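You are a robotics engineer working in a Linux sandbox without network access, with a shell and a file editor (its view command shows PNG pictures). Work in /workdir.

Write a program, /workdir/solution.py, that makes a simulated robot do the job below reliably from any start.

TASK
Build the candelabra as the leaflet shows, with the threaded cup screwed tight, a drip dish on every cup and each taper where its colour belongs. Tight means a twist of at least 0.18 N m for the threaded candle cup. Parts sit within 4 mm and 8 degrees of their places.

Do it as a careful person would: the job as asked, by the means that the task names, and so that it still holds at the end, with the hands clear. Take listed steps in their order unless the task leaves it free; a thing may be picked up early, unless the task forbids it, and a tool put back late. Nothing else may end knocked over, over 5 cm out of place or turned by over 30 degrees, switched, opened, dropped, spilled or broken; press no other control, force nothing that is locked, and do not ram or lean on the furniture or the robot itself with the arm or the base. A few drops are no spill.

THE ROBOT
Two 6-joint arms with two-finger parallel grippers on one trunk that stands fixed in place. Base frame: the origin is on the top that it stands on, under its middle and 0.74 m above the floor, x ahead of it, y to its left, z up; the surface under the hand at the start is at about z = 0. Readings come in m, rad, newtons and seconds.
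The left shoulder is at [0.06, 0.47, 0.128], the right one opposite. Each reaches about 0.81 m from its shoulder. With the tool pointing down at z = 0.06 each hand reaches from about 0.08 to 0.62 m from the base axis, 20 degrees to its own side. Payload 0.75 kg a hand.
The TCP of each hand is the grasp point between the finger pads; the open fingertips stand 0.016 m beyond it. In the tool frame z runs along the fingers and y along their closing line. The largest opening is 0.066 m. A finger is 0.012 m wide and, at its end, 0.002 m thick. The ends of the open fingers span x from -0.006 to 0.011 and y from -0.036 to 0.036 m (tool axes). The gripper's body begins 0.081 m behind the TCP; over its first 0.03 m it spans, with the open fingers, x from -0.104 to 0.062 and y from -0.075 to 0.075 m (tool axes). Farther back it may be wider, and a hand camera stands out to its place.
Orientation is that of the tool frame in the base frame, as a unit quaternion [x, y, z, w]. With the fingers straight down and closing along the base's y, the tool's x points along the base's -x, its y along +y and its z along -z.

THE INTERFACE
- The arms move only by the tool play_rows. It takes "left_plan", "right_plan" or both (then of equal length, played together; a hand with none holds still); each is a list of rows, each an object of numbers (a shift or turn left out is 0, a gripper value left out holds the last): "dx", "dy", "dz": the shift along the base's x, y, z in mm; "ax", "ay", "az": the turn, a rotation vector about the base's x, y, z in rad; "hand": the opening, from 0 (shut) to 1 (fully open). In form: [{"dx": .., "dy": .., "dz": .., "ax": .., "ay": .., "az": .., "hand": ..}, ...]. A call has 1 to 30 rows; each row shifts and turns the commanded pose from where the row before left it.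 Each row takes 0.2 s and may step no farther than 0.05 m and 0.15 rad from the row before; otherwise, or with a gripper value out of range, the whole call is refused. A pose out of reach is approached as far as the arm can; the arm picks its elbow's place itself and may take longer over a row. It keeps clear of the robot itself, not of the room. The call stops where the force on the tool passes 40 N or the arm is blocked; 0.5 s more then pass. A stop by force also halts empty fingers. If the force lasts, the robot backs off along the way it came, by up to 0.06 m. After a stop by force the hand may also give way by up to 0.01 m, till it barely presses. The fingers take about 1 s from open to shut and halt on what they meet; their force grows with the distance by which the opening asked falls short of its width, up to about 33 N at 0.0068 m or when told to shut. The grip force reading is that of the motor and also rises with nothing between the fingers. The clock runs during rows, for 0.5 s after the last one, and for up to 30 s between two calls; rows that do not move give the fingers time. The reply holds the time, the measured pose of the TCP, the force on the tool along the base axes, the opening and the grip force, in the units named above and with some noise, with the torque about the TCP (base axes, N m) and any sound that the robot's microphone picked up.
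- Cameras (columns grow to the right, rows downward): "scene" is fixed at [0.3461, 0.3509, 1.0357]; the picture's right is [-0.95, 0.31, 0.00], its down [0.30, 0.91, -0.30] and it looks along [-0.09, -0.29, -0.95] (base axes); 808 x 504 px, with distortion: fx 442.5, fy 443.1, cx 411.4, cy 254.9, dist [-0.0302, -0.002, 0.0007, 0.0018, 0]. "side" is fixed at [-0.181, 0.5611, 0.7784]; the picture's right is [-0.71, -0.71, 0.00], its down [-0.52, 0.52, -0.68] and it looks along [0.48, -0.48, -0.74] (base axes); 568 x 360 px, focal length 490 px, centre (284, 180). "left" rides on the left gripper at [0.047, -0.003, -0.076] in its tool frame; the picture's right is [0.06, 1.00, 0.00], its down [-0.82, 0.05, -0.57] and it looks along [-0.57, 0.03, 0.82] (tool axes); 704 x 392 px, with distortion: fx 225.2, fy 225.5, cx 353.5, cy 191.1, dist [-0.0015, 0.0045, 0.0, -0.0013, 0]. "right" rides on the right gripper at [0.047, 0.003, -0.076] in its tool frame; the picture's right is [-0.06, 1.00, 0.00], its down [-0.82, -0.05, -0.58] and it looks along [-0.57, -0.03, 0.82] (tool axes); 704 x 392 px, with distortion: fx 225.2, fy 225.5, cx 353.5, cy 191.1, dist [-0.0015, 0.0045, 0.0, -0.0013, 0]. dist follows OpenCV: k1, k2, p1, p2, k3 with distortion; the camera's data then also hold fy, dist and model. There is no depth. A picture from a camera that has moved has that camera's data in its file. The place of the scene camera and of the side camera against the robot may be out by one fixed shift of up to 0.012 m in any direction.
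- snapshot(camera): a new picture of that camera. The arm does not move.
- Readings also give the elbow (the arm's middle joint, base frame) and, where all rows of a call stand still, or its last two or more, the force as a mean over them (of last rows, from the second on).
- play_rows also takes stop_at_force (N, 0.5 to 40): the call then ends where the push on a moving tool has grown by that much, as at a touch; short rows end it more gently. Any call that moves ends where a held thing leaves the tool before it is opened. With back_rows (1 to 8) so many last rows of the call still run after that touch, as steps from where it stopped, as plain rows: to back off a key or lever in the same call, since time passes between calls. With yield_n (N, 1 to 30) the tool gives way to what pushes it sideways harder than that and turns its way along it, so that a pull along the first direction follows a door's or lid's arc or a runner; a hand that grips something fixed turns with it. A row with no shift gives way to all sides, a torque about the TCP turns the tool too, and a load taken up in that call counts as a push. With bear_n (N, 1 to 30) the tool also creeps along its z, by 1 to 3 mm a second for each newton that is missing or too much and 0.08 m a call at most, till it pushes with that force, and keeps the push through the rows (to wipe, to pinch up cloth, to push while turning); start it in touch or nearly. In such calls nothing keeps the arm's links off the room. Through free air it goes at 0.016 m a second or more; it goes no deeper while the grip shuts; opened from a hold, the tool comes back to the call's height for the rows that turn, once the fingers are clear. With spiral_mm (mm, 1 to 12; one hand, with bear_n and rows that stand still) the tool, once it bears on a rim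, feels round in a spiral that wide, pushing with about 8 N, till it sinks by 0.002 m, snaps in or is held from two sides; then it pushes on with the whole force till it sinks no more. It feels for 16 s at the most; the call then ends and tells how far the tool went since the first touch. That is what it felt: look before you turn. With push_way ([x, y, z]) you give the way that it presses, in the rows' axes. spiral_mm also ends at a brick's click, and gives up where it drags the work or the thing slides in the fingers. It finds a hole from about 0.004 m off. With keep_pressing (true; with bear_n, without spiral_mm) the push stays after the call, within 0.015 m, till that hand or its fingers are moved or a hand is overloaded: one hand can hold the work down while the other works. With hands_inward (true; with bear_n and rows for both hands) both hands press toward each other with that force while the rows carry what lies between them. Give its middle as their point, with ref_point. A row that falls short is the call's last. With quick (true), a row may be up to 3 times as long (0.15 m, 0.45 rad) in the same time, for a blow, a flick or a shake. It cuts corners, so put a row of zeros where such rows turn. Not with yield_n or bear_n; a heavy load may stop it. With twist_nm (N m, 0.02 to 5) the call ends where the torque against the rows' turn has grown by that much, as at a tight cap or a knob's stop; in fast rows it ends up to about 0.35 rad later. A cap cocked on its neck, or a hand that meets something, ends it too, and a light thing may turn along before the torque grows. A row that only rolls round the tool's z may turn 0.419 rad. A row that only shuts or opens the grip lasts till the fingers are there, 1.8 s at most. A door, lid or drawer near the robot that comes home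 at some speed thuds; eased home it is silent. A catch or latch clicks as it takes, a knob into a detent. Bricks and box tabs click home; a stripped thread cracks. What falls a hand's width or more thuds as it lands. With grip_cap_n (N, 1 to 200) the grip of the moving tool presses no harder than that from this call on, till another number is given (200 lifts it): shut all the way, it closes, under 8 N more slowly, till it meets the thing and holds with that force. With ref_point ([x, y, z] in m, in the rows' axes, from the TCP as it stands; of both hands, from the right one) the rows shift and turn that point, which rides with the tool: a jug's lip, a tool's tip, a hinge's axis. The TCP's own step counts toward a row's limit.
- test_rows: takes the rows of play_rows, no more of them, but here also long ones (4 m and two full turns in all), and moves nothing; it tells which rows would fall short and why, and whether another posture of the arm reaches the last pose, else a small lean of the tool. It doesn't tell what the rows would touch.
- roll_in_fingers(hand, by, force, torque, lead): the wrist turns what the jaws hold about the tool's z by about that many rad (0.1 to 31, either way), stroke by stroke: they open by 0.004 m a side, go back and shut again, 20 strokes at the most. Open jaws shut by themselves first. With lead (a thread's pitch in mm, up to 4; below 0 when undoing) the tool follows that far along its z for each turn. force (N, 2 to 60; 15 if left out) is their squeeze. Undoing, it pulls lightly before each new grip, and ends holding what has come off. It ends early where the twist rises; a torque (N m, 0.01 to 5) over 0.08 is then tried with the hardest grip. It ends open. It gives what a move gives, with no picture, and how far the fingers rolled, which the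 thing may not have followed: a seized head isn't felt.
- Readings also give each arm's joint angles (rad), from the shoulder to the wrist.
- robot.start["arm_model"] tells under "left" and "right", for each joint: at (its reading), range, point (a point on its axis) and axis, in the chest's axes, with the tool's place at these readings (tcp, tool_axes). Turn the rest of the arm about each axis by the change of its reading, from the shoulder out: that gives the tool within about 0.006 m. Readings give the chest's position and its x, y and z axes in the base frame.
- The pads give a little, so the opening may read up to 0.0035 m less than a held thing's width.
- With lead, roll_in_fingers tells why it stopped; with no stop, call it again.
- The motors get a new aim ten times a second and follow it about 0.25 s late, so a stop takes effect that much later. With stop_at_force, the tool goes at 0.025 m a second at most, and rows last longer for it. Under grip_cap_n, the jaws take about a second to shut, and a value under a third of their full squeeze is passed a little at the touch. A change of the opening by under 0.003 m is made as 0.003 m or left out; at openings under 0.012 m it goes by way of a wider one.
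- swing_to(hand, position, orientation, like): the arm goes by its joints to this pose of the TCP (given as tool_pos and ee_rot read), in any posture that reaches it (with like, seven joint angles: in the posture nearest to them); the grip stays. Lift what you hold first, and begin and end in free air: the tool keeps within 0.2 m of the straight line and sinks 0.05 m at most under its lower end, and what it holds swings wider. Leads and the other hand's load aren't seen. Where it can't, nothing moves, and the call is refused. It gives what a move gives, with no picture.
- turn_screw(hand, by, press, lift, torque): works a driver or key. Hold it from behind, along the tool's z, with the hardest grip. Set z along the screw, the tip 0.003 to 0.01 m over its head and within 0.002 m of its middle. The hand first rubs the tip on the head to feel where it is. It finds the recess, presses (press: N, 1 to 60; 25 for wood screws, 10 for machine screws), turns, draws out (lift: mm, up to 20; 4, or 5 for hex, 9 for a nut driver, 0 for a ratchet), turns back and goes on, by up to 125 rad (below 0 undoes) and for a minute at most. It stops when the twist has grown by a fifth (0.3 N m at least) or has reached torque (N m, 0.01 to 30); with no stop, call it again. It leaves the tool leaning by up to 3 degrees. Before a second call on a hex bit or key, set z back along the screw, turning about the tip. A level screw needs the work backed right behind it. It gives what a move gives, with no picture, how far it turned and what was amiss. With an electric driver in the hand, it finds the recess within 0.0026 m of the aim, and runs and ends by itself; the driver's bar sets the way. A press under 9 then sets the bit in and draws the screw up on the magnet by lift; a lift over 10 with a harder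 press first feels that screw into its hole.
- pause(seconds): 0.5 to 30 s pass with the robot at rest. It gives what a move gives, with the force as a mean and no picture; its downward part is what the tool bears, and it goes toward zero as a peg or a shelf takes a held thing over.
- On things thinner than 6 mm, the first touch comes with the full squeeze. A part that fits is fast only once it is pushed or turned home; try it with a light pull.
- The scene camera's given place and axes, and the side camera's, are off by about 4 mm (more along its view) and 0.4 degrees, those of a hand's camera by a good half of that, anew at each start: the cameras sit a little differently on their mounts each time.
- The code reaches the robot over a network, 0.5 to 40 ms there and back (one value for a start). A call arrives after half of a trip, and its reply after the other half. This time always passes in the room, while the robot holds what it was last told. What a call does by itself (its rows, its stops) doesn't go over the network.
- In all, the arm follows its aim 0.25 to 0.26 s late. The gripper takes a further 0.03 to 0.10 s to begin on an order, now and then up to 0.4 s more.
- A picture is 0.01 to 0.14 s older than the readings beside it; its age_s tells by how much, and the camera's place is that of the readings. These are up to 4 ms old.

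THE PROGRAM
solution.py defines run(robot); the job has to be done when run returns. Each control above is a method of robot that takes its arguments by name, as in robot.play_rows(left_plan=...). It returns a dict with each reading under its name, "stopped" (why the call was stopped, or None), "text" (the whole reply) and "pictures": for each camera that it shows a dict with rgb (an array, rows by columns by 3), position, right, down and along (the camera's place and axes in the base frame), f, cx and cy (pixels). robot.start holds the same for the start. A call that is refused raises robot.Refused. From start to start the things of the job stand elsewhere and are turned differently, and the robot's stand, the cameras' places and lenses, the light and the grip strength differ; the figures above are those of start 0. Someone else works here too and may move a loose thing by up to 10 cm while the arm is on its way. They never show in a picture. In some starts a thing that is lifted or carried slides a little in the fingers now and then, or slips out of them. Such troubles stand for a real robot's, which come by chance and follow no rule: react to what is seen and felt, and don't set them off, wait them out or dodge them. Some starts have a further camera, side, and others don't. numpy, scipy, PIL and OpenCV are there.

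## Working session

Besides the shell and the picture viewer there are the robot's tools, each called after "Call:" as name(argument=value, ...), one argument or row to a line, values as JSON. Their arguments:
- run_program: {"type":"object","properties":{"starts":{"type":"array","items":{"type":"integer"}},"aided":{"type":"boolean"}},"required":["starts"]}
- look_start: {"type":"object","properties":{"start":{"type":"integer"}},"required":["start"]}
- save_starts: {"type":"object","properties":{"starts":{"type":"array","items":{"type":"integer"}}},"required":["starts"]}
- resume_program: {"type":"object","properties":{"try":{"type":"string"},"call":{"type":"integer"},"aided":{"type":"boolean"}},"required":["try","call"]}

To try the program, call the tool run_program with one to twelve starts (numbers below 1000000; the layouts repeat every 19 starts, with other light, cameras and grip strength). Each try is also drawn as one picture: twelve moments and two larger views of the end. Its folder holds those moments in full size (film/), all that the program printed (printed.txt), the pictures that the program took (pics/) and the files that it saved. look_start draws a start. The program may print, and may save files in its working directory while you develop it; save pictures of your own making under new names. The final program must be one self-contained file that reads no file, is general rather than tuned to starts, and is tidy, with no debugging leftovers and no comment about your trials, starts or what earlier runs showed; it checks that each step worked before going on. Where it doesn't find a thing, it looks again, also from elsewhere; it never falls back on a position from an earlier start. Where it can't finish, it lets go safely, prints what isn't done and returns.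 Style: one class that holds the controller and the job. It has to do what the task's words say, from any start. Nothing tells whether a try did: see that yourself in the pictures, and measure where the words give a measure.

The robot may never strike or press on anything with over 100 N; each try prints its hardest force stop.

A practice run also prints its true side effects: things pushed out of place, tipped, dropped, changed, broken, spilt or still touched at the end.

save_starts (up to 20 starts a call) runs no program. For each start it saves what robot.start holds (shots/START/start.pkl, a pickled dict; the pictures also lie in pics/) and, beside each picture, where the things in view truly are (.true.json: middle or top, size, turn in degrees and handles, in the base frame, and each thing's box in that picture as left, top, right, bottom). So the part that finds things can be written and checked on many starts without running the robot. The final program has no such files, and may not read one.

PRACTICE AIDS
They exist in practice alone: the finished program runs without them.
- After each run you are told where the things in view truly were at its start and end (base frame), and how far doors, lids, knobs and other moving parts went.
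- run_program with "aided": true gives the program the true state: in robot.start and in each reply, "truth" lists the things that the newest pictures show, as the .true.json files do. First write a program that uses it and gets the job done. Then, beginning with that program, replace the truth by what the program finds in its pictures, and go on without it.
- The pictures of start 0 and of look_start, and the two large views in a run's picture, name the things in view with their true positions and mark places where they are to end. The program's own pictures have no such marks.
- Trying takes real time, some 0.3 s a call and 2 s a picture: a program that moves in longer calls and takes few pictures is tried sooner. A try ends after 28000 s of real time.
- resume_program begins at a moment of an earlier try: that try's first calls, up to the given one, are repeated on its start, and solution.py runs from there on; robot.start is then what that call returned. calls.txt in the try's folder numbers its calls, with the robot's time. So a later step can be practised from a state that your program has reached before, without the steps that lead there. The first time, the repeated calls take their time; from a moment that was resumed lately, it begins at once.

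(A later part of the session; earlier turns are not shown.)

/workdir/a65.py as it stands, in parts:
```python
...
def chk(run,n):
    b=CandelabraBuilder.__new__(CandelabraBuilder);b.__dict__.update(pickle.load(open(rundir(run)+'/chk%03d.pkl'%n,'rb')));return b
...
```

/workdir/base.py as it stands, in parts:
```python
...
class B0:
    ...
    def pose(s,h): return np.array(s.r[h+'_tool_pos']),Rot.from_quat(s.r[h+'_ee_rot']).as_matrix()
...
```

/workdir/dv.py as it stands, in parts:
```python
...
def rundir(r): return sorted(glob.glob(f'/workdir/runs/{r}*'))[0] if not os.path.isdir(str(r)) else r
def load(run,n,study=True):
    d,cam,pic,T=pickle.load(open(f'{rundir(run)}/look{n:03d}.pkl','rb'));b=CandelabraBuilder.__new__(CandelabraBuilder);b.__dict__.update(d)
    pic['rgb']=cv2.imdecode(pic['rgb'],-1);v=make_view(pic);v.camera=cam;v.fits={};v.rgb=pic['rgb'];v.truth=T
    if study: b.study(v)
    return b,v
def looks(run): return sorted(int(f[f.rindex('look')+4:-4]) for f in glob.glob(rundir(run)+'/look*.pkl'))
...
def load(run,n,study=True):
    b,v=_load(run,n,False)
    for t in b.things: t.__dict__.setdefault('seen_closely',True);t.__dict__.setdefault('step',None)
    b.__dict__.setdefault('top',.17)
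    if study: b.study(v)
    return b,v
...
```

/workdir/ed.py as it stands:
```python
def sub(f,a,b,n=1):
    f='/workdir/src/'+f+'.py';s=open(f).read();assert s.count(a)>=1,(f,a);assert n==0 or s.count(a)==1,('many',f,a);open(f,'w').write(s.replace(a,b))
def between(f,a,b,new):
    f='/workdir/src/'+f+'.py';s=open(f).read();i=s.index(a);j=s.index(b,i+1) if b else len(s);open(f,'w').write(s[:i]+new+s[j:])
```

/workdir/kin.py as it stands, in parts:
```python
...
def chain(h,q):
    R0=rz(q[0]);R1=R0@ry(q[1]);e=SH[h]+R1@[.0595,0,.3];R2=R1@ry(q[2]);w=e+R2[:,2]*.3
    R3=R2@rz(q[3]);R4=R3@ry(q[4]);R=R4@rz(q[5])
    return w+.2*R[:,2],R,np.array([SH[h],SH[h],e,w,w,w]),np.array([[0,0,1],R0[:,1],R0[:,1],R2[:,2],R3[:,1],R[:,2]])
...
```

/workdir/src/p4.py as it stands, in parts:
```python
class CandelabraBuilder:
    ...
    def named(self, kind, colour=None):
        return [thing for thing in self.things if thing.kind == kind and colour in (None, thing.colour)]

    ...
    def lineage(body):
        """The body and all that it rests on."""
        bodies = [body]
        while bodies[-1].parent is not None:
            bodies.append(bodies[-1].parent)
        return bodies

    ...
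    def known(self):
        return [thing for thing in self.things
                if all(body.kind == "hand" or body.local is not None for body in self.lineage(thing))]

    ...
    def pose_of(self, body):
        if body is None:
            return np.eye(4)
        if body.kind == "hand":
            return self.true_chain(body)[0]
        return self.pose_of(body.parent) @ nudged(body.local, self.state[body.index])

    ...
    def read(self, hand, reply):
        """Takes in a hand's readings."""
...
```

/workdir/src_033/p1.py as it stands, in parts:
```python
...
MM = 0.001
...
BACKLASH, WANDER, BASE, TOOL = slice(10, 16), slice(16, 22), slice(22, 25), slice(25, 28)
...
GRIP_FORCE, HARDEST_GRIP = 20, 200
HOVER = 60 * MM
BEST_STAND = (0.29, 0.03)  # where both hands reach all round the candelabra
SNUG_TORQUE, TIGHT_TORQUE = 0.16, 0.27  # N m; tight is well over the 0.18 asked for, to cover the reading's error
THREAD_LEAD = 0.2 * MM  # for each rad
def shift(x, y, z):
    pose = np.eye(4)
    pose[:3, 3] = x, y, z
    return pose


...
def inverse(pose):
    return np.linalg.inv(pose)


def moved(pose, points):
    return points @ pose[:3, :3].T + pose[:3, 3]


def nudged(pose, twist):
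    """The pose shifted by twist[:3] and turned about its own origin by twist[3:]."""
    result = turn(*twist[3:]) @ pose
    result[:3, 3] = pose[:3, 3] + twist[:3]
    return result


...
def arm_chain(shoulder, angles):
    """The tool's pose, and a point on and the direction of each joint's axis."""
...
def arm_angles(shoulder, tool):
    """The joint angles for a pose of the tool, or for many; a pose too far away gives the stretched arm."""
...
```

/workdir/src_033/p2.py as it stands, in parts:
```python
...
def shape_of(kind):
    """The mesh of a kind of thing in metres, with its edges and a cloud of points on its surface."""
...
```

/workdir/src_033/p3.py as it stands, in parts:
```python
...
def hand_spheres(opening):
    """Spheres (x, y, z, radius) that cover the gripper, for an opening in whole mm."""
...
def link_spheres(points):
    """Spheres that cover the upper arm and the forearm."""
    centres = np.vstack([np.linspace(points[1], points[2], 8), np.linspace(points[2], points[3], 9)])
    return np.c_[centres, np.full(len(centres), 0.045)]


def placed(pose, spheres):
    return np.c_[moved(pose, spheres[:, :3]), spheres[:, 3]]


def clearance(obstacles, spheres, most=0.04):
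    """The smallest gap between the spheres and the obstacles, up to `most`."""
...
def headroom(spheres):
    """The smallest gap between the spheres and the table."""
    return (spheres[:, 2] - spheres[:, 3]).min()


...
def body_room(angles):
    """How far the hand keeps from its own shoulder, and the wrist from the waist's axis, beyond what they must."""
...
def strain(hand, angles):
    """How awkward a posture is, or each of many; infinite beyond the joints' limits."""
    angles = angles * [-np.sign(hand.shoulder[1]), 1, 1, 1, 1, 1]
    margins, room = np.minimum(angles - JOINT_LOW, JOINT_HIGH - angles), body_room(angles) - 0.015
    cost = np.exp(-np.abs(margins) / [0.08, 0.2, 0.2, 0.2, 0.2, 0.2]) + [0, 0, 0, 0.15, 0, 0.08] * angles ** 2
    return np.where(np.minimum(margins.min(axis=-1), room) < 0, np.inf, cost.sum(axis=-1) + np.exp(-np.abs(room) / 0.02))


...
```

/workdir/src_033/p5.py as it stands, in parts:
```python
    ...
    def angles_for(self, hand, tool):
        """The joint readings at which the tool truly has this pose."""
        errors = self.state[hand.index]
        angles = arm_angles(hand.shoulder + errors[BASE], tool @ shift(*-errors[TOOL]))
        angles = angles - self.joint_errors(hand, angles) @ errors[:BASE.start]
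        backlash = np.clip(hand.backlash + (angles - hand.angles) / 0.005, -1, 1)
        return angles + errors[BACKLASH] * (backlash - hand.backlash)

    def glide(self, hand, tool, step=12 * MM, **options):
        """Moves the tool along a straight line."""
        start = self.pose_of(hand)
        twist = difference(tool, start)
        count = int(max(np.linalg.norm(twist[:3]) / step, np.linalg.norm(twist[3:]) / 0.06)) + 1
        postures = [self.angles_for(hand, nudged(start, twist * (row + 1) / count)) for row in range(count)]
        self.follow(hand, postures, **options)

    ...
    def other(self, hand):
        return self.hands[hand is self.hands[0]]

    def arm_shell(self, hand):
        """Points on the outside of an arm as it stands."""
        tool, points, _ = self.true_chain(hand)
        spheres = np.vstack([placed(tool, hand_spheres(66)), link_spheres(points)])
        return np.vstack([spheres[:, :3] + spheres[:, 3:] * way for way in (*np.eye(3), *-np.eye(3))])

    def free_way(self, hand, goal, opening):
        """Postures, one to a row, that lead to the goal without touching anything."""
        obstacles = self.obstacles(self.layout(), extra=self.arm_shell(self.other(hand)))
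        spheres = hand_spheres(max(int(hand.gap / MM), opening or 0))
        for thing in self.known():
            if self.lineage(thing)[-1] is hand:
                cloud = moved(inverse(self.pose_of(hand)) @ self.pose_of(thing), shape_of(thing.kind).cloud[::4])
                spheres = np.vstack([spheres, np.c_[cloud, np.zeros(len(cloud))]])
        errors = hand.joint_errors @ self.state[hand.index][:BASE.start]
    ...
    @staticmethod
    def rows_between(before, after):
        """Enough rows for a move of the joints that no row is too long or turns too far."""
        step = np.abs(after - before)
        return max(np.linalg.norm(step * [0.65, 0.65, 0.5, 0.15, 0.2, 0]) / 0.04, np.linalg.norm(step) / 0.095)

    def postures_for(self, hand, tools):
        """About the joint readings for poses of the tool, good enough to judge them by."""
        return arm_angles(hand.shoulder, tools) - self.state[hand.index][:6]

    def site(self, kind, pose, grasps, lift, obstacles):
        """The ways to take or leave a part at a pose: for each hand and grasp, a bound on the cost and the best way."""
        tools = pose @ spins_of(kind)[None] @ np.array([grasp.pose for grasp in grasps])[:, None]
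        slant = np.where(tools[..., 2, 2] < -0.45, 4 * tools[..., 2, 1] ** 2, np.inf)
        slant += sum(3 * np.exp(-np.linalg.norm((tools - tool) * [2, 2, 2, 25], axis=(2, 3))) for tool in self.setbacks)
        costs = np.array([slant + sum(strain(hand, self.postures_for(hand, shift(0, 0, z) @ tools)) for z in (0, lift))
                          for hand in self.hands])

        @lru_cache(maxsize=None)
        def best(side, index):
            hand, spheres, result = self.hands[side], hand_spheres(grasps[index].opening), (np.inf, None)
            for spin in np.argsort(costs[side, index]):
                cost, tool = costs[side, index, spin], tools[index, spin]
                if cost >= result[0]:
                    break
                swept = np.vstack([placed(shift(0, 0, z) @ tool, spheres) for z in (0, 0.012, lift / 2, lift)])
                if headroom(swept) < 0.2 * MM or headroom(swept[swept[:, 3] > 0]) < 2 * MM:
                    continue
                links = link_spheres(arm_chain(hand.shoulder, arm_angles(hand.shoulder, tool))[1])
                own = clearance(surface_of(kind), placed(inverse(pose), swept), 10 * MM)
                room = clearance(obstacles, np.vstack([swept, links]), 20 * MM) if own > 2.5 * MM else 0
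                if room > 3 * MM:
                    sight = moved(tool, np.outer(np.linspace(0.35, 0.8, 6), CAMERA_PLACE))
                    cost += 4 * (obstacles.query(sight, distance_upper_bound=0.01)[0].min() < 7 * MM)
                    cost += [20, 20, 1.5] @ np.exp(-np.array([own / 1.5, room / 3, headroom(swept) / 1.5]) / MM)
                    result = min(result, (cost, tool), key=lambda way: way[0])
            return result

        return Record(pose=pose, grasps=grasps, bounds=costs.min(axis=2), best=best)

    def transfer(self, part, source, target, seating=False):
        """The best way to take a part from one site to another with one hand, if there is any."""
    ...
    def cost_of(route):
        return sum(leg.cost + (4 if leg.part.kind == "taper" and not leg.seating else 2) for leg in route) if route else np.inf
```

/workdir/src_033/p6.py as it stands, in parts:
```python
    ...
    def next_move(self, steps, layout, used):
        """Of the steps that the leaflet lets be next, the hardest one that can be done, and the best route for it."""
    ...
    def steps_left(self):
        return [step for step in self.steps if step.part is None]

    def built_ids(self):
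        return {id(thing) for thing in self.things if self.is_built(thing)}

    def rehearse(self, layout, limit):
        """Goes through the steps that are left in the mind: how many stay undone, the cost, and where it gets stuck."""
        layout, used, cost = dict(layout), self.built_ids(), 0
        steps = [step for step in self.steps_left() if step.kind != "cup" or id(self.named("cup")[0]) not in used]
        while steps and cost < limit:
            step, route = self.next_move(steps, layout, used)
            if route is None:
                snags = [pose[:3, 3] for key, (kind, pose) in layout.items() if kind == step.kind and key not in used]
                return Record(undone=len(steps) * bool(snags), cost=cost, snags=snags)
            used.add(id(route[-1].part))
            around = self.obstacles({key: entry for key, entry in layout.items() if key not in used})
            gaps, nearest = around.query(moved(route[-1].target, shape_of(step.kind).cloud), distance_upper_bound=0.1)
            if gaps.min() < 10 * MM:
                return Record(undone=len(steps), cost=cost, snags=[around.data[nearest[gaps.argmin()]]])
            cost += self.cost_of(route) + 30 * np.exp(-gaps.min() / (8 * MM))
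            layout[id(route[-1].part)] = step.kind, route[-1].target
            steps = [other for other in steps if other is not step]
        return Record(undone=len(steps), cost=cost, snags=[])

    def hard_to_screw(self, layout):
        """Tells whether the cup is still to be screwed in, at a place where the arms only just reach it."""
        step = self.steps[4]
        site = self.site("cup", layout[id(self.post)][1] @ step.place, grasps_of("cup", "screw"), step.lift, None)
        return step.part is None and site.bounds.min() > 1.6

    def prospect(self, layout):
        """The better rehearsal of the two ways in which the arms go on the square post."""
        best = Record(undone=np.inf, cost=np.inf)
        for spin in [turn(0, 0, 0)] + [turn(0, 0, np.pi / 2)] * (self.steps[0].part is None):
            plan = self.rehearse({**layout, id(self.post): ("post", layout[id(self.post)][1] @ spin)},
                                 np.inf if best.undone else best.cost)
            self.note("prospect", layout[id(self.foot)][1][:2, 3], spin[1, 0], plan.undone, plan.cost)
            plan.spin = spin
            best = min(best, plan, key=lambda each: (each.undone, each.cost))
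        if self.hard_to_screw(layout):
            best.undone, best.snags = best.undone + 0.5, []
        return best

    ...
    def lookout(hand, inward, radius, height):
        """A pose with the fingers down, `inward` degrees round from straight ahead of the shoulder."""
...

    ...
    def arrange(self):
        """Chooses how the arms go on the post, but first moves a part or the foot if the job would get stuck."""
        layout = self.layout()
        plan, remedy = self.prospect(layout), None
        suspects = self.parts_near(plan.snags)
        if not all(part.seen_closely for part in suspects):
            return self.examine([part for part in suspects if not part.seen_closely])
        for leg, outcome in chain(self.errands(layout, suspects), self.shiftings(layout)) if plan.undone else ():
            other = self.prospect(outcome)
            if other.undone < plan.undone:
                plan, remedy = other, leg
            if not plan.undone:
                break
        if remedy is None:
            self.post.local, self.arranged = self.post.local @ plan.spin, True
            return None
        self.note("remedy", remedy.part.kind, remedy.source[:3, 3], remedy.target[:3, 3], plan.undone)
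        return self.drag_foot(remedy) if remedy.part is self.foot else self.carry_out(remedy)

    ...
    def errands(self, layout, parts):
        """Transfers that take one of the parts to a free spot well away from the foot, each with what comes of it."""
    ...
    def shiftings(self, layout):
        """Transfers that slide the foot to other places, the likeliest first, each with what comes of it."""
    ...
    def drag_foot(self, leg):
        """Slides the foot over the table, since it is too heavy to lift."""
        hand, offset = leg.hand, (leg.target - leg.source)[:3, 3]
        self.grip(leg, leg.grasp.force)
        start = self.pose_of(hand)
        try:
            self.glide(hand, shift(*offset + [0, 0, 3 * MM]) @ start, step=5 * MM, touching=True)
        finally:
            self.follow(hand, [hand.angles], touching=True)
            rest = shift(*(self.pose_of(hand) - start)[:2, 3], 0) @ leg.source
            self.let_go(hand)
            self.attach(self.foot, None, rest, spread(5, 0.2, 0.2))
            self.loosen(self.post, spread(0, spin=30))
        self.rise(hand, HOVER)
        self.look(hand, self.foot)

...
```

```bash
cd /workdir && cat > e_12.py <<'EOF'
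from ed import *
between('p5','    def free_way(self','    def postures_for(','''    def room_gauge(self, hand, opening):
        """A function that tells how far the arm, with what it holds, keeps from all else in a posture."""
        obstacles = self.obstacles(self.layout(), extra=self.arm_shell(self.other(hand)))
        spheres = hand_spheres(max(int(hand.gap / MM), opening or 0))
        for thing in self.known():
            if self.lineage(thing)[-1] is hand:
                cloud = moved(inverse(self.pose_of(hand)) @ self.pose_of(thing), shape_of(thing.kind).cloud[::4])
                spheres = np.vstack([spheres, np.c_[cloud, np.zeros(len(cloud))]])
        errors = hand.joint_errors @ self.state[hand.index][:BASE.start]
        floor = self.top * (self.foot.local is None)

        def room(angles):
            tool, points, _ = arm_chain(hand.shoulder, angles + errors)
            gripper = placed(tool, spheres)
            most = min(headroom(gripper) - floor, body_room(angles), AMPLE_ROOM)
            return clearance(obstacles, np.vstack([gripper, link_spheres(points)]), most)

        return room

    def free_way(self, hand, goal, opening):
        """Postures, one to a row, that lead to the goal without touching anything; None if none are found."""
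        def stretch(before, after):
            """Postures from one towards another as far as the way is free, closer together where there is less room."""
            postures, share, gap = [], 0, room(before)
            while share < 1:
                share += np.clip(gap / AMPLE_ROOM, 0.2, 1) / max(rows_between(before, after), 0.1)
                angles = before + share * (after - before) if share < 1 else after
                gap = room(angles)
                if gap < min(wanted, *(end_gap + (4 * rows_between(angles, end) - 3) * MM for end_gap, end in ends)):
                    break
                postures.append(angles)
            return postures

        room, random = self.room_gauge(hand, opening), np.random.default_rng(len(self.setbacks))
        ends = [(room(end), end) for end in (hand.angles, goal)]
        for wanted, tries in ((0.03, 150), (0.018, 300), (0.01, 1000)):
            way = connect(hand.angles, goal, stretch, islice(postures_near(hand, hand.angles, goal, random), tries))
            if way:
                return straighten(way, stretch)[1:]
        return None

''')
sub('p3','''@lru_cache(maxsize=None)
def grasps_of(''','''def rows_between(before, after):
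    """Enough rows for a move of the joints, or for each of many, that no row is too long or turns too far."""
    step = after - before
    return np.maximum(np.linalg.norm(step * [0.65, 0.65, 0.5, 0.15, 0.2, 0], axis=-1) / 0.04,
                      np.linalg.norm(step, axis=-1) / 0.095)


def postures_near(hand, start, goal, random):
    """Random postures within the joints' limits round the straight way between two, mostly above it."""
    for _ in range(10000):
        tool = arm_chain(hand.shoulder, start + np.clip(random.uniform(-1, 2), 0, 1) * (goal - start))[0]
        twist = random.normal([0, 0, 0.09, 0, 0, 0], [0.07, 0.07, 0.06, 0.2, 0.2, 0.2]) * random.uniform(0.1, 1.1)
        angles = arm_angles(hand.shoulder, nudged(tool, twist))
        if strain(hand, angles) < np.inf:
            yield angles


def connect(start, goal, stretch, aims):
    """Grows a tree of free ways from each end, in turn towards an aim and towards each other, till they meet."""
    trees = [[[start]], [[goal]]]
    for count, aim in enumerate(chain([goal], aims)):
        ways = [None, None]
        for side in (count % 2, 1 - count % 2):
            way = trees[side][rows_between(np.array([each[-1] for each in trees[side]]), aim).argmin()]
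            for angles in stretch(way[-1], aim):
                way = [*way, angles]
                trees[side].append(way)
            ways[side], aim = way, way[-1]
        if ways[0][-1] is ways[1][-1]:
            return ways[0] + ways[1][-2::-1]
    return None


def straighten(way, stretch):
    """Cuts the corners of a way wherever that is free."""
    for span in (len(way), 40, 25, 16, 10, 6, 4):
        for first in range(0, len(way), span // 3 + 1):
            piece = way[first:first + span]
            cut = stretch(piece[0], piece[-1]) if len(piece) > 2 else []
            if cut and cut[-1] is piece[-1] and len(cut) < len(piece):
                way = way[:first + 1] + cut + way[first + span:]
    return way


@lru_cache(maxsize=None)
def grasps_of(''')
sub('p1','HOVER = 60 * MM\n','HOVER = 60 * MM\nAMPLE_ROOM = 35 * MM  # with so much round it, an arm goes at full speed\n')
sub('p6','''            self.glide(hand, shift(*offset + [0, 0, 3 * MM]) @ start, step=5 * MM, touching=True)
''','''            self.glide(hand, goal, step=5 * MM, touching=True)
            if not hand.stop:  # the soft joints leave the foot short of the goal
                lag = np.clip((goal - self.pose_of(hand))[:2, 3], -0.02, 0.02)
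                self.glide(hand, shift(*lag, 0) @ goal, step=5 * MM, touching=True)
''')
sub('p6','''        start = self.pose_of(hand)
        try:''','''        start = self.pose_of(hand)
        goal = shift(*offset + [0, 0, 3 * MM]) @ start
        try:''')
between('p6','    def rehearse(','    def hard_to_screw','''    def rehearse(self, layout, limit):
        """Goes through the steps that are left in the mind.

        Gives their cost, how many stay undone (one that is only just possible counts in part), and where the snags lie.
        """
        layout, used, plan = dict(layout), self.built_ids(), Record(undone=0, cost=0, snags=[])
        steps = [step for step in self.steps_left() if step.kind != "cup" or id(self.named("cup")[0]) not in used]
        while steps and plan.cost < limit:
            step, route = self.next_move(steps, layout, used)
            if route is None:
                plan.snags = [pose[:3, 3] for key, (kind, pose) in layout.items() if kind == step.kind and key not in used]
                steps *= bool(plan.snags)  # a part that is missing is no matter of room
                break
            used.add(id(route[-1].part))
            around = self.obstacles({key: entry for key, entry in layout.items() if key not in used})
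            gaps, nearest = around.query(moved(route[-1].target, shape_of(step.kind).cloud), distance_upper_bound=0.1)
            if gaps.min() < 10 * MM:
                plan.snags = [around.data[nearest[gaps.argmin()]]]
                break
            if max(leg.cost for leg in route) > RISKY_COST:
                plan.undone, plan.snags = plan.undone + 0.25, plan.snags + [route[0].source[:3, 3]]
            plan.cost += self.cost_of(route) + 30 * np.exp(-gaps.min() / (8 * MM))
            layout[id(route[-1].part)] = step.kind, route[-1].target
            steps = [other for other in steps if other is not step]
        plan.undone += len(steps)
        return plan

''')
sub('p1','BEST_STAND =','RISKY_COST = 7.0  # of a transfer that an error of a few mm could make impossible\nBEST_STAND =')
sub('p6','''        for leg, outcome in chain(self.errands(layout, suspects), self.shiftings(layout)) if plan.undone else ():
''','''        shiftings = islice(self.shiftings(layout), 4 if plan.undone < 0.5 else None)
        for leg, outcome in chain(self.errands(layout, suspects), shiftings) if plan.undone else ():
''')
sub('p6','plan.undone, plan.cost)\n            plan.spin','float(plan.undone), plan.cost)\n            plan.spin')
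EOF
python e_12.py; cp src_033/p5.py /tmp/old5.py; cat > a84.py <<'EOF'
from a65 import *
# compare old and new free_way on real travels
src=open('/tmp/old5.py').read();src='class Old(CandelabraBuilder):\n'+src[src.index('    def free_way(self'):src.index('    def postures_for(')];exec(src)
def test(b,h,goal,op,tag):
    o=[];room=b.room_gauge(h,op)
    for C in(Old,CandelabraBuilder):
        b.__class__=C;t=time.time();w=b.free_way(h,goal,op);t=time.time()-t
        if w is None: o.append('NONE %.1fs'%t);continue
        W=np.array([h.angles,*w]);P=np.array([arm_chain(h.shoulder,q)[0][:3,3] for q in W]);F=np.vstack([np.linspace(a,c,4)[1:] for a,c in zip(W,W[1:])])
        o.append('rows %d len %.0f top %.0f room %.0f step %.2f %.1fs'%(len(w),np.linalg.norm(np.diff(P,axis=0),axis=1).sum()*1e3,P[:,2].max()*1e3,min(map(room,F))*1e3,rows_between(W[:-1],W[1:]).max(),t))
    print(tag,'ends %.0f %.0f'%(room(h.angles)*1e3,room(goal)*1e3),' | '.join(o),flush=True)
b=chk('033_start15',663);h=b.hands[1];test(b,h,np.array([ 0.75,0.14,1.74,-0.12,1.,0.28]),39,'15a');test(b,h,b.angles_for(h,b.lookout(h,-30,.19,.28)),None,'15b')
for run in sys.argv[1:]:
    L=looks(run);prev=None
    for n in L[6:]:
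        d=pickle.load(open(f'{rundir(run)}/look{n:03d}.pkl','rb'));cam=d[1]
        if cam.parent is None: continue
        if prev and prev[1]==cam.kind and rows_between(prev[2],cam.parent.angles)>8:
            b,v=load(run,prev[0],False);test(b,v.camera.parent,cam.parent.angles,None,'%s:%d'%(run,n))
        prev=n,cam.kind,cam.parent.angles
EOF
python a84.py 033_start15 033_start4 | cut -c1-170
```

```text
15a ends 9 7 NONE 3.7s | NONE 6.1s
15b ends 6 35 NONE 7.4s | NONE 6.5s
033_start15:51 ends 23 20 rows 26 len 229 top 217 room 20 step 0.97 0.9s | rows 30 len 341 top 213 room 20 step 1.00 0.3s
033_start15:64 ends 14 35 rows 25 len 153 top 220 room 16 step 0.99 0.6s | rows 24 len 102 top 220 room 15 step 1.00 0.6s
033_start15:87 ends 35 35 rows 26 len 352 top 233 room 35 step 1.00 1.3s | rows 23 len 292 top 219 room 33 step 1.00 0.5s
033_start15:98 ends 35 35 rows 13 len 112 top 105 room 30 step 0.96 0.1s | rows 13 len 112 top 105 room 30 step 1.00 0.2s
033_start15:138 ends 13 35 rows 17 len 270 top 222 room 15 step 0.98 0.3s | rows 17 len 284 top 233 room 12 step 1.00 0.2s
033_start15:148 ends 35 24 rows 11 len 250 top 234 room 24 step 0.96 0.1s | rows 11 len 227 top 220 room 24 step 1.00 0.1s
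033_start15:174 ends 20 14 rows 25 len 360 top 211 room 14 step 0.97 0.6s | rows 22 len 320 top 230 room 13 step 1.00 0.2s
033_start15:182 ends 12 35 rows 25 len 69 top 84 room 15 step 0.99 0.2s | rows 27 len 55 top 84 room 13 step 1.00 0.3s
033_start15:192 ends 12 19 rows 32 len 386 top 225 room 15 step 0.98 0.4s | rows 32 len 323 top 217 room 11 step 1.00 0.4s
033_start15:211 ends 32 35 rows 16 len 373 top 235 room 32 step 0.94 0.2s | rows 15 len 374 top 230 room 31 step 1.00 0.2s
033_start15:221 ends 35 21 rows 15 len 369 top 222 room 21 step 0.98 0.1s | rows 15 len 374 top 223 room 21 step 1.00 0.1s
033_start15:238 ends 35 34 rows 33 len 397 top 232 room 34 step 0.99 0.1s | rows 33 len 397 top 232 room 31 step 1.00 0.3s
033_start15:250 ends 35 35 rows 34 len 203 top 127 room 35 step 0.97 0.1s | rows 34 len 203 top 127 room 35 step 1.00 0.4s
033_start15:261 ends 35 35 rows 16 len 70 top 129 room 35 step 1.00 0.1s | rows 16 len 21 top 109 room 31 step 1.00 0.2s
033_start15:270 ends 35 21 rows 13 len 299 top 233 room 20 step 0.99 0.1s | rows 14 len 323 top 249 room 21 step 1.00 0.1s
033_start15:286 ends 2 2 rows 34 len 113 top 250 room 1 step 0.98 0.7s | rows 36 len 134 top 270 room 0 step 1.00 1.0s
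033_start15:337 ends 5 3 rows 24 len 279 top 312 room 3 step 0.93 0.5s | rows 30 len 124 top 256 room 3 step 0.95 0.5s
033_start15:374 ends 35 18 rows 18 len 379 top 189 room 18 step 0.90 0.2s | rows 24 len 397 top 191 room 18 step 1.00 0.3s
033_start15:412 ends 10 20 rows 21 len 330 top 194 room 13 step 0.95 0.4s | rows 22 len 278 top 201 room 10 step 1.00 0.2s
033_start15:432 ends 35 23 rows 30 len 557 top 274 room 23 step 0.99 0.5s | rows 29 len 499 top 238 room 23 step 1.00 0.6s
033_start15:442 ends 28 21 rows 24 len 340 top 250 room 21 step 1.00 0.2s | rows 25 len 296 top 232 room 21 step 1.00 0.5s
033_start15:464 ends 35 3 rows 30 len 354 top 271 room 3 step 0.98 0.6s | rows 32 len 243 top 255 room 3 step 1.00 0.4s
033_start15:474 ends 3 21 rows 30 len 426 top 307 room 6 step 0.98 0.6s | rows 25 len 322 top 238 room 4 step 1.00 0.7s
033_start15:521 ends 35 19 rows 33 len 641 top 267 room 19 step 0.97 0.4s | rows 36 len 553 top 249 room 19 step 1.00 0.4s
033_start15:543 ends 35 5 rows 30 len 322 top 252 room 5 step 1.00 0.3s | rows 35 len 290 top 252 room 5 step 1.00 0.5s
033_start15:553 ends 25 18 rows 29 len 473 top 284 room 18 step 0.99 0.4s | rows 29 len 320 top 276 room 18 step 1.00 0.7s
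033_start15:574 ends 6 8 rows 39 len 467 top 330 room 7 step 0.98 0.4s | rows 40 len 425 top 309 room 7 step 1.00 1.5s
033_start15:583 ends 29 20 rows 26 len 491 top 252 room 20 step 0.99 0.3s | rows 28 len 422 top 245 room 20 step 1.00 0.4s
033_start15:612 ends 9 4 rows 23 len 489 top 382 room 4 step 0.94 0.8s | rows 35 len 285 top 288 room 4 step 1.00 3.1s
033_start15:621 ends 34 19 rows 25 len 497 top 332 room 19 step 0.93 0.5s | rows 20 len 304 top 245 room 19 step 1.00 0.3s
033_start4:50 ends 35 21 rows 25 len 329 top 241 room 21 step 0.98 0.3s | rows 25 len 301 top 224 room 21 step 1.00 0.3s
033_start4:78 ends 16 35 rows 21 len 415 top 228 room 16 step 0.94 0.3s | rows 18 len 391 top 212 room 16 step 1.00 0.2s
033_start4:87 ends 35 22 rows 17 len 373 top 223 room 22 step 0.94 0.1s | rows 16 len 367 top 215 room 22 step 1.00 0.2s
033_start4:115 ends 20 35 rows 30 len 324 top 225 room 22 step 0.99 0.2s | rows 31 len 332 top 234 room 21 step 1.00 0.4s
033_start4:125 ends 14 20 rows 36 len 423 top 225 room 11 step 0.96 2.5s | rows 37 len 410 top 216 room 14 step 1.00 0.6s
033_start4:145 ends 28 35 rows 13 len 308 top 245 room 28 step 0.94 0.3s | rows 11 len 287 top 240 room 27 step 1.00 0.1s
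033_start4:169 ends 35 21 rows 26 len 423 top 232 room 21 step 1.00 0.4s | rows 26 len 323 top 232 room 21 step 1.00 0.3s
033_start4:179 ends 19 35 rows 30 len 207 top 102 room 22 step 0.99 0.1s | rows 28 len 188 top 102 room 20 step 1.00 0.2s
033_start4:190 ends 35 35 rows 15 len 48 top 119 room 35 step 0.94 0.1s | rows 15 len 27 top 102 room 31 step 1.00 0.1s
033_start4:199 ends 35 22 rows 16 len 276 top 244 room 22 step 0.93 0.1s | rows 15 len 272 top 234 room 22 step 1.00 0.2s
033_start4:219 ends 1 0 rows 31 len 156 top 248 room 0 step 0.96 0.8s | rows 34 len 159 top 263 room 0 step 1.00 0.6s
033_start4:285 ends 35 17 rows 23 len 327 top 192 room 17 step 0.97 0.2s | rows 23 len 324 top 185 room 17 step 1.00 0.3s
033_start4:326 ends 23 19 rows 15 len 249 top 197 room 19 step 0.99 0.3s | rows 15 len 214 top 186 room 19 step 1.00 0.2s
033_start4:359 ends 35 17 rows 32 len 428 top 234 room 17 step 0.98 0.4s | rows 31 len 395 top 234 room 17 step 1.00 0.4s
033_start4:401 ends 2 19 rows 48 len 681 top 336 room 3 step 0.98 0.8s | rows 42 len 422 top 259 room 1 step 1.00 1.1s
033_start4:434 ends 20 18 NONE 3.8s | rows 37 len 345 top 253 room 18 step 1.00 2.7s
033_start4:461 ends 35 2 rows 20 len 365 top 264 room 2 step 0.90 0.3s | rows 24 len 320 top 264 room 2 step 1.00 0.4s
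033_start4:470 ends 21 16 rows 22 len 488 top 297 room 16 step 0.98 0.8s | rows 18 len 352 top 280 room 16 step 1.00 0.3s
033_start4:505 ends 7 7 rows 30 len 482 top 309 room 7 step 0.99 0.5s | rows 43 len 561 top 303 room 7 step 1.00 0.6s
033_start4:514 ends 31 15 rows 22 len 464 top 267 room 15 step 0.98 0.4s | rows 25 len 447 top 245 room 14 step 1.00 0.2s
033_start4:547 ends 33 18 rows 20 len 400 top 316 room 18 step 0.92 0.6s | rows 19 len 342 top 266 room 18 step 1.00 0.6s
033_start4:566 ends 8 6 rows 27 len 501 top 325 room 6 step 0.95 0.4s | rows 26 len 431 top 295 room 6 step 1.00 0.5s
033_start4:575 ends 35 18 rows 12 len 276 top 234 room 18 step 0.90 0.3s | rows 10 len 257 top 218 room 17 step 1.00 0.2s
033_start4:607 ends 35 27 rows 24 len 450 top 234 room 27 step 0.98 0.4s | rows 20 len 343 top 204 room 27 step 1.00 0.3s
033_start4:633 ends 28 20 rows 23 len 429 top 329 room 11 step 0.90 1.1s | rows 30 len 436 top 328 room 20 step 0.99 1.8s
```

```bash
cd /workdir && python - <<'EOF'
from ed import *
sub('p5','''                if gap < min(wanted, *(end_gap + (4 * rows_between(angles, end) - 3) * MM for end_gap, end in ends)):''','''                if gap < min(wanted * MM, *(end_gap + (widening * rows_between(angles, end) - 3) * MM for end_gap, end in ends)):''')
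sub('p5','''        for wanted, tries in ((0.03, 150), (0.018, 300), (0.01, 1000)):''','''        for wanted, widening, tries in ((32, 7, 300), (22, 4, 400), (14, 2, 600), (8, 1, 1000)):  # mm, mm a row from the ends''')
EOF
python a84.py 033_start15  | cut -c1-170; grep -v "^   look\|trim\|down\|centre\|stroke\|looked\|left \[" runs/033_start8/log.txt | cut -c1-150 | awk '/leg/||/TROUBLE/||/lowered/||/grip/||/prospect/||/accept/' | tail -52
```

```text
15a ends 9 7 NONE 3.8s | rows 41 len 359 top 232 room 7 step 1.00 6.7s
15b ends 6 35 NONE 6.8s | rows 54 len 867 top 317 room 6 step 1.00 4.5s
033_start15:51 ends 23 20 rows 26 len 229 top 217 room 20 step 0.97 0.9s | rows 28 len 348 top 207 room 20 step 1.00 0.6s
033_start15:64 ends 14 35 rows 25 len 153 top 220 room 16 step 0.99 0.6s | rows 25 len 132 top 220 room 15 step 1.00 0.8s
033_start15:87 ends 35 35 rows 26 len 352 top 233 room 35 step 1.00 1.4s | rows 23 len 292 top 219 room 33 step 1.00 0.6s
033_start15:98 ends 35 35 rows 13 len 112 top 105 room 30 step 0.96 0.1s | rows 13 len 112 top 105 room 35 step 1.00 0.2s
033_start15:138 ends 13 35 rows 17 len 270 top 222 room 15 step 0.98 0.3s | rows 15 len 262 top 222 room 13 step 1.00 0.3s
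033_start15:148 ends 35 24 rows 11 len 250 top 234 room 24 step 0.96 0.2s | rows 11 len 237 top 228 room 24 step 1.00 0.1s
033_start15:174 ends 20 14 rows 25 len 360 top 211 room 14 step 0.97 0.6s | rows 25 len 360 top 229 room 14 step 1.00 0.7s
033_start15:182 ends 12 35 rows 25 len 69 top 84 room 15 step 0.99 0.2s | rows 25 len 58 top 85 room 13 step 1.00 0.3s
033_start15:192 ends 12 19 rows 32 len 386 top 225 room 15 step 0.98 0.4s | rows 30 len 352 top 225 room 12 step 1.00 0.3s
033_start15:211 ends 32 35 rows 16 len 373 top 235 room 32 step 0.94 0.1s | rows 15 len 395 top 233 room 30 step 1.00 0.2s
033_start15:221 ends 35 21 rows 15 len 369 top 222 room 21 step 0.98 0.2s | rows 15 len 387 top 237 room 21 step 1.00 0.2s
033_start15:238 ends 35 34 rows 33 len 397 top 232 room 34 step 0.99 0.1s | rows 33 len 396 top 232 room 33 step 1.00 0.3s
033_start15:250 ends 35 35 rows 34 len 203 top 127 room 35 step 0.97 0.1s | rows 34 len 203 top 127 room 35 step 1.00 0.4s
033_start15:261 ends 35 35 rows 16 len 70 top 129 room 35 step 1.00 0.1s | rows 16 len 21 top 108 room 32 step 1.00 0.2s
033_start15:270 ends 35 21 rows 13 len 299 top 233 room 20 step 0.99 0.1s | rows 14 len 323 top 249 room 21 step 1.00 0.1s
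033_start15:286 ends 2 2 rows 34 len 113 top 250 room 1 step 0.98 0.8s | rows 34 len 147 top 237 room 1 step 1.00 1.1s
033_start15:337 ends 5 3 rows 24 len 279 top 312 room 3 step 0.93 0.5s | rows 27 len 180 top 276 room 3 step 1.00 0.3s
033_start15:374 ends 35 18 rows 18 len 379 top 189 room 18 step 0.90 0.2s | rows 24 len 396 top 195 room 18 step 1.00 0.3s
033_start15:412 ends 10 20 rows 21 len 330 top 194 room 13 step 0.95 0.4s | rows 19 len 276 top 192 room 10 step 1.00 0.4s
033_start15:432 ends 35 23 rows 30 len 557 top 274 room 23 step 0.99 0.4s | rows 34 len 497 top 246 room 23 step 1.00 0.6s
033_start15:442 ends 28 21 rows 24 len 340 top 250 room 21 step 1.00 0.2s | rows 25 len 302 top 232 room 21 step 1.00 0.4s
033_start15:464 ends 35 3 rows 30 len 354 top 271 room 3 step 0.98 0.5s | rows 29 len 234 top 240 room 3 step 1.00 0.6s
033_start15:474 ends 3 21 rows 30 len 426 top 307 room 6 step 0.98 0.6s | rows 28 len 328 top 234 room 3 step 1.00 0.6s
033_start15:521 ends 35 19 rows 33 len 641 top 267 room 19 step 0.97 0.4s | rows 30 len 622 top 267 room 19 step 1.00 0.5s
033_start15:543 ends 35 5 rows 30 len 322 top 252 room 5 step 1.00 0.3s | rows 33 len 286 top 252 room 5 step 1.00 0.5s
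033_start15:553 ends 25 18 rows 29 len 473 top 284 room 18 step 0.99 0.4s | rows 25 len 343 top 297 room 18 step 1.00 0.7s
033_start15:574 ends 6 8 rows 39 len 467 top 330 room 7 step 0.98 0.4s | rows 38 len 443 top 322 room 6 step 1.00 1.7s
033_start15:583 ends 29 20 rows 26 len 491 top 252 room 20 step 0.99 0.3s | rows 24 len 448 top 252 room 20 step 1.00 0.5s
033_start15:612 ends 9 4 rows 23 len 489 top 382 room 4 step 0.94 0.9s | rows 31 len 248 top 267 room 4 step 1.00 4.3s
033_start15:621 ends 34 19 rows 25 len 497 top 332 room 19 step 0.93 0.6s | rows 20 len 317 top 258 room 19 step 1.00 0.3s
278 515s accept stopped in row 30 (left hand): the torque grew by the amount asked; the commanded pose is now the measured one
284 523s accept stopped in row 9 (left hand): the torque grew by the amount asked; the commanded pose is now the measured one
288 526s leg dish left 1 1.11 15.19
295 538s grip dish 53.00
314 561s lowered 0 [-0.8 0.7 -0.7 | 0.0 -0.1 0.0]
319 565s leg dish right 1 3.29 27.02
331 588s grip dish 51.50
332 591s accept stopped in row 6 (right hand): the held thing left the tool; the commanded pose is now the measured one
332 591s TROUBLE the dish slipped out of the fingers
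337 602s prospect [0.197, 0.05] 0.00 0 45.95
338 602s leg dish right 1 3.35 26.86
347 627s grip dish 51.10
365 650s lowered 0 [0.4 0.6 -0.3 | 0.3 0.0 0.9]
370 653s leg dish right 1 1.75 14.86
378 665s grip dish 53.40
396 687s lowered 0 [0.2 0.0 -1.1 | -0.6 0.5 0.7]
401 690s leg dish right 2 2.67 27.22
409 707s grip dish 53.00
423 726s leg dish left 1 2.18 27.01
433 748s grip dish 53.40
466 789s lowered 0 [-0.2 0.1 0.0 | 0.1 -0.2 0.3]
471 792s leg dish right 1 2.47 27.06
483 816s grip dish 51.90
501 839s lowered 0 [-0.8 0.5 1.3 | 1.2 -1.3 0.9]
506 842s leg taper right 1 4.93 40.06
513 856s grip taper 17.20
527 874s lowered 0 [-0.7 -0.7 -20.4 | 0.0 0.2 0.2]
537 885s lowered 1 [0.2 -0.9 -20.5 | -0.4 0.2 0.1]
550 898s lowered 2 [0.9 -2.0 -20.3 | -0.2 0.7 -0.3]
603 964s TROUBLE the taper can't be lined up
608 968s TROUBLE the short arm is out of sight
612 973s TROUBLE the short arm is out of sight
616 976s TROUBLE the short arm is out of sight
620 980s TROUBLE the short arm is out of sight
624 982s TROUBLE the short arm is out of sight
639 1001s leg taper right 2 1.32 26.28
646 1017s grip taper 17.50
660 1033s leg taper right 1 6.29 40.13
668 1053s grip taper 17.50
688 1079s lowered 0 [-0.2 -0.4 -2.3 | -1.2 0.3 0.2]
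693 1082s leg taper right 1 2.60 26.93
700 1096s grip taper 17.50
718 1117s lowered 0 [0.0 -0.1 -0.1 | 0.1 -0.1 0.0]
723 1121s leg taper left 1 1.70 27.16
733 1144s grip taper 17.50
751 1165s lowered 0 [1.6 -0.3 -1.0 | 1.1 0.3 1.1]
756 1169s leg taper left 1 1.22 27.14
765 1184s grip taper 17.50
791 1218s lowered 0 [-0.1 1.5 -0.3 | 1.9 1.3 0.4]
796 1222s leg taper right 1 1.04 14.89
807 1246s grip taper 17.50
828 1271s lowered 0 [0.3 -0.1 -1.1 | -0.4 0.3 -0.0]
```

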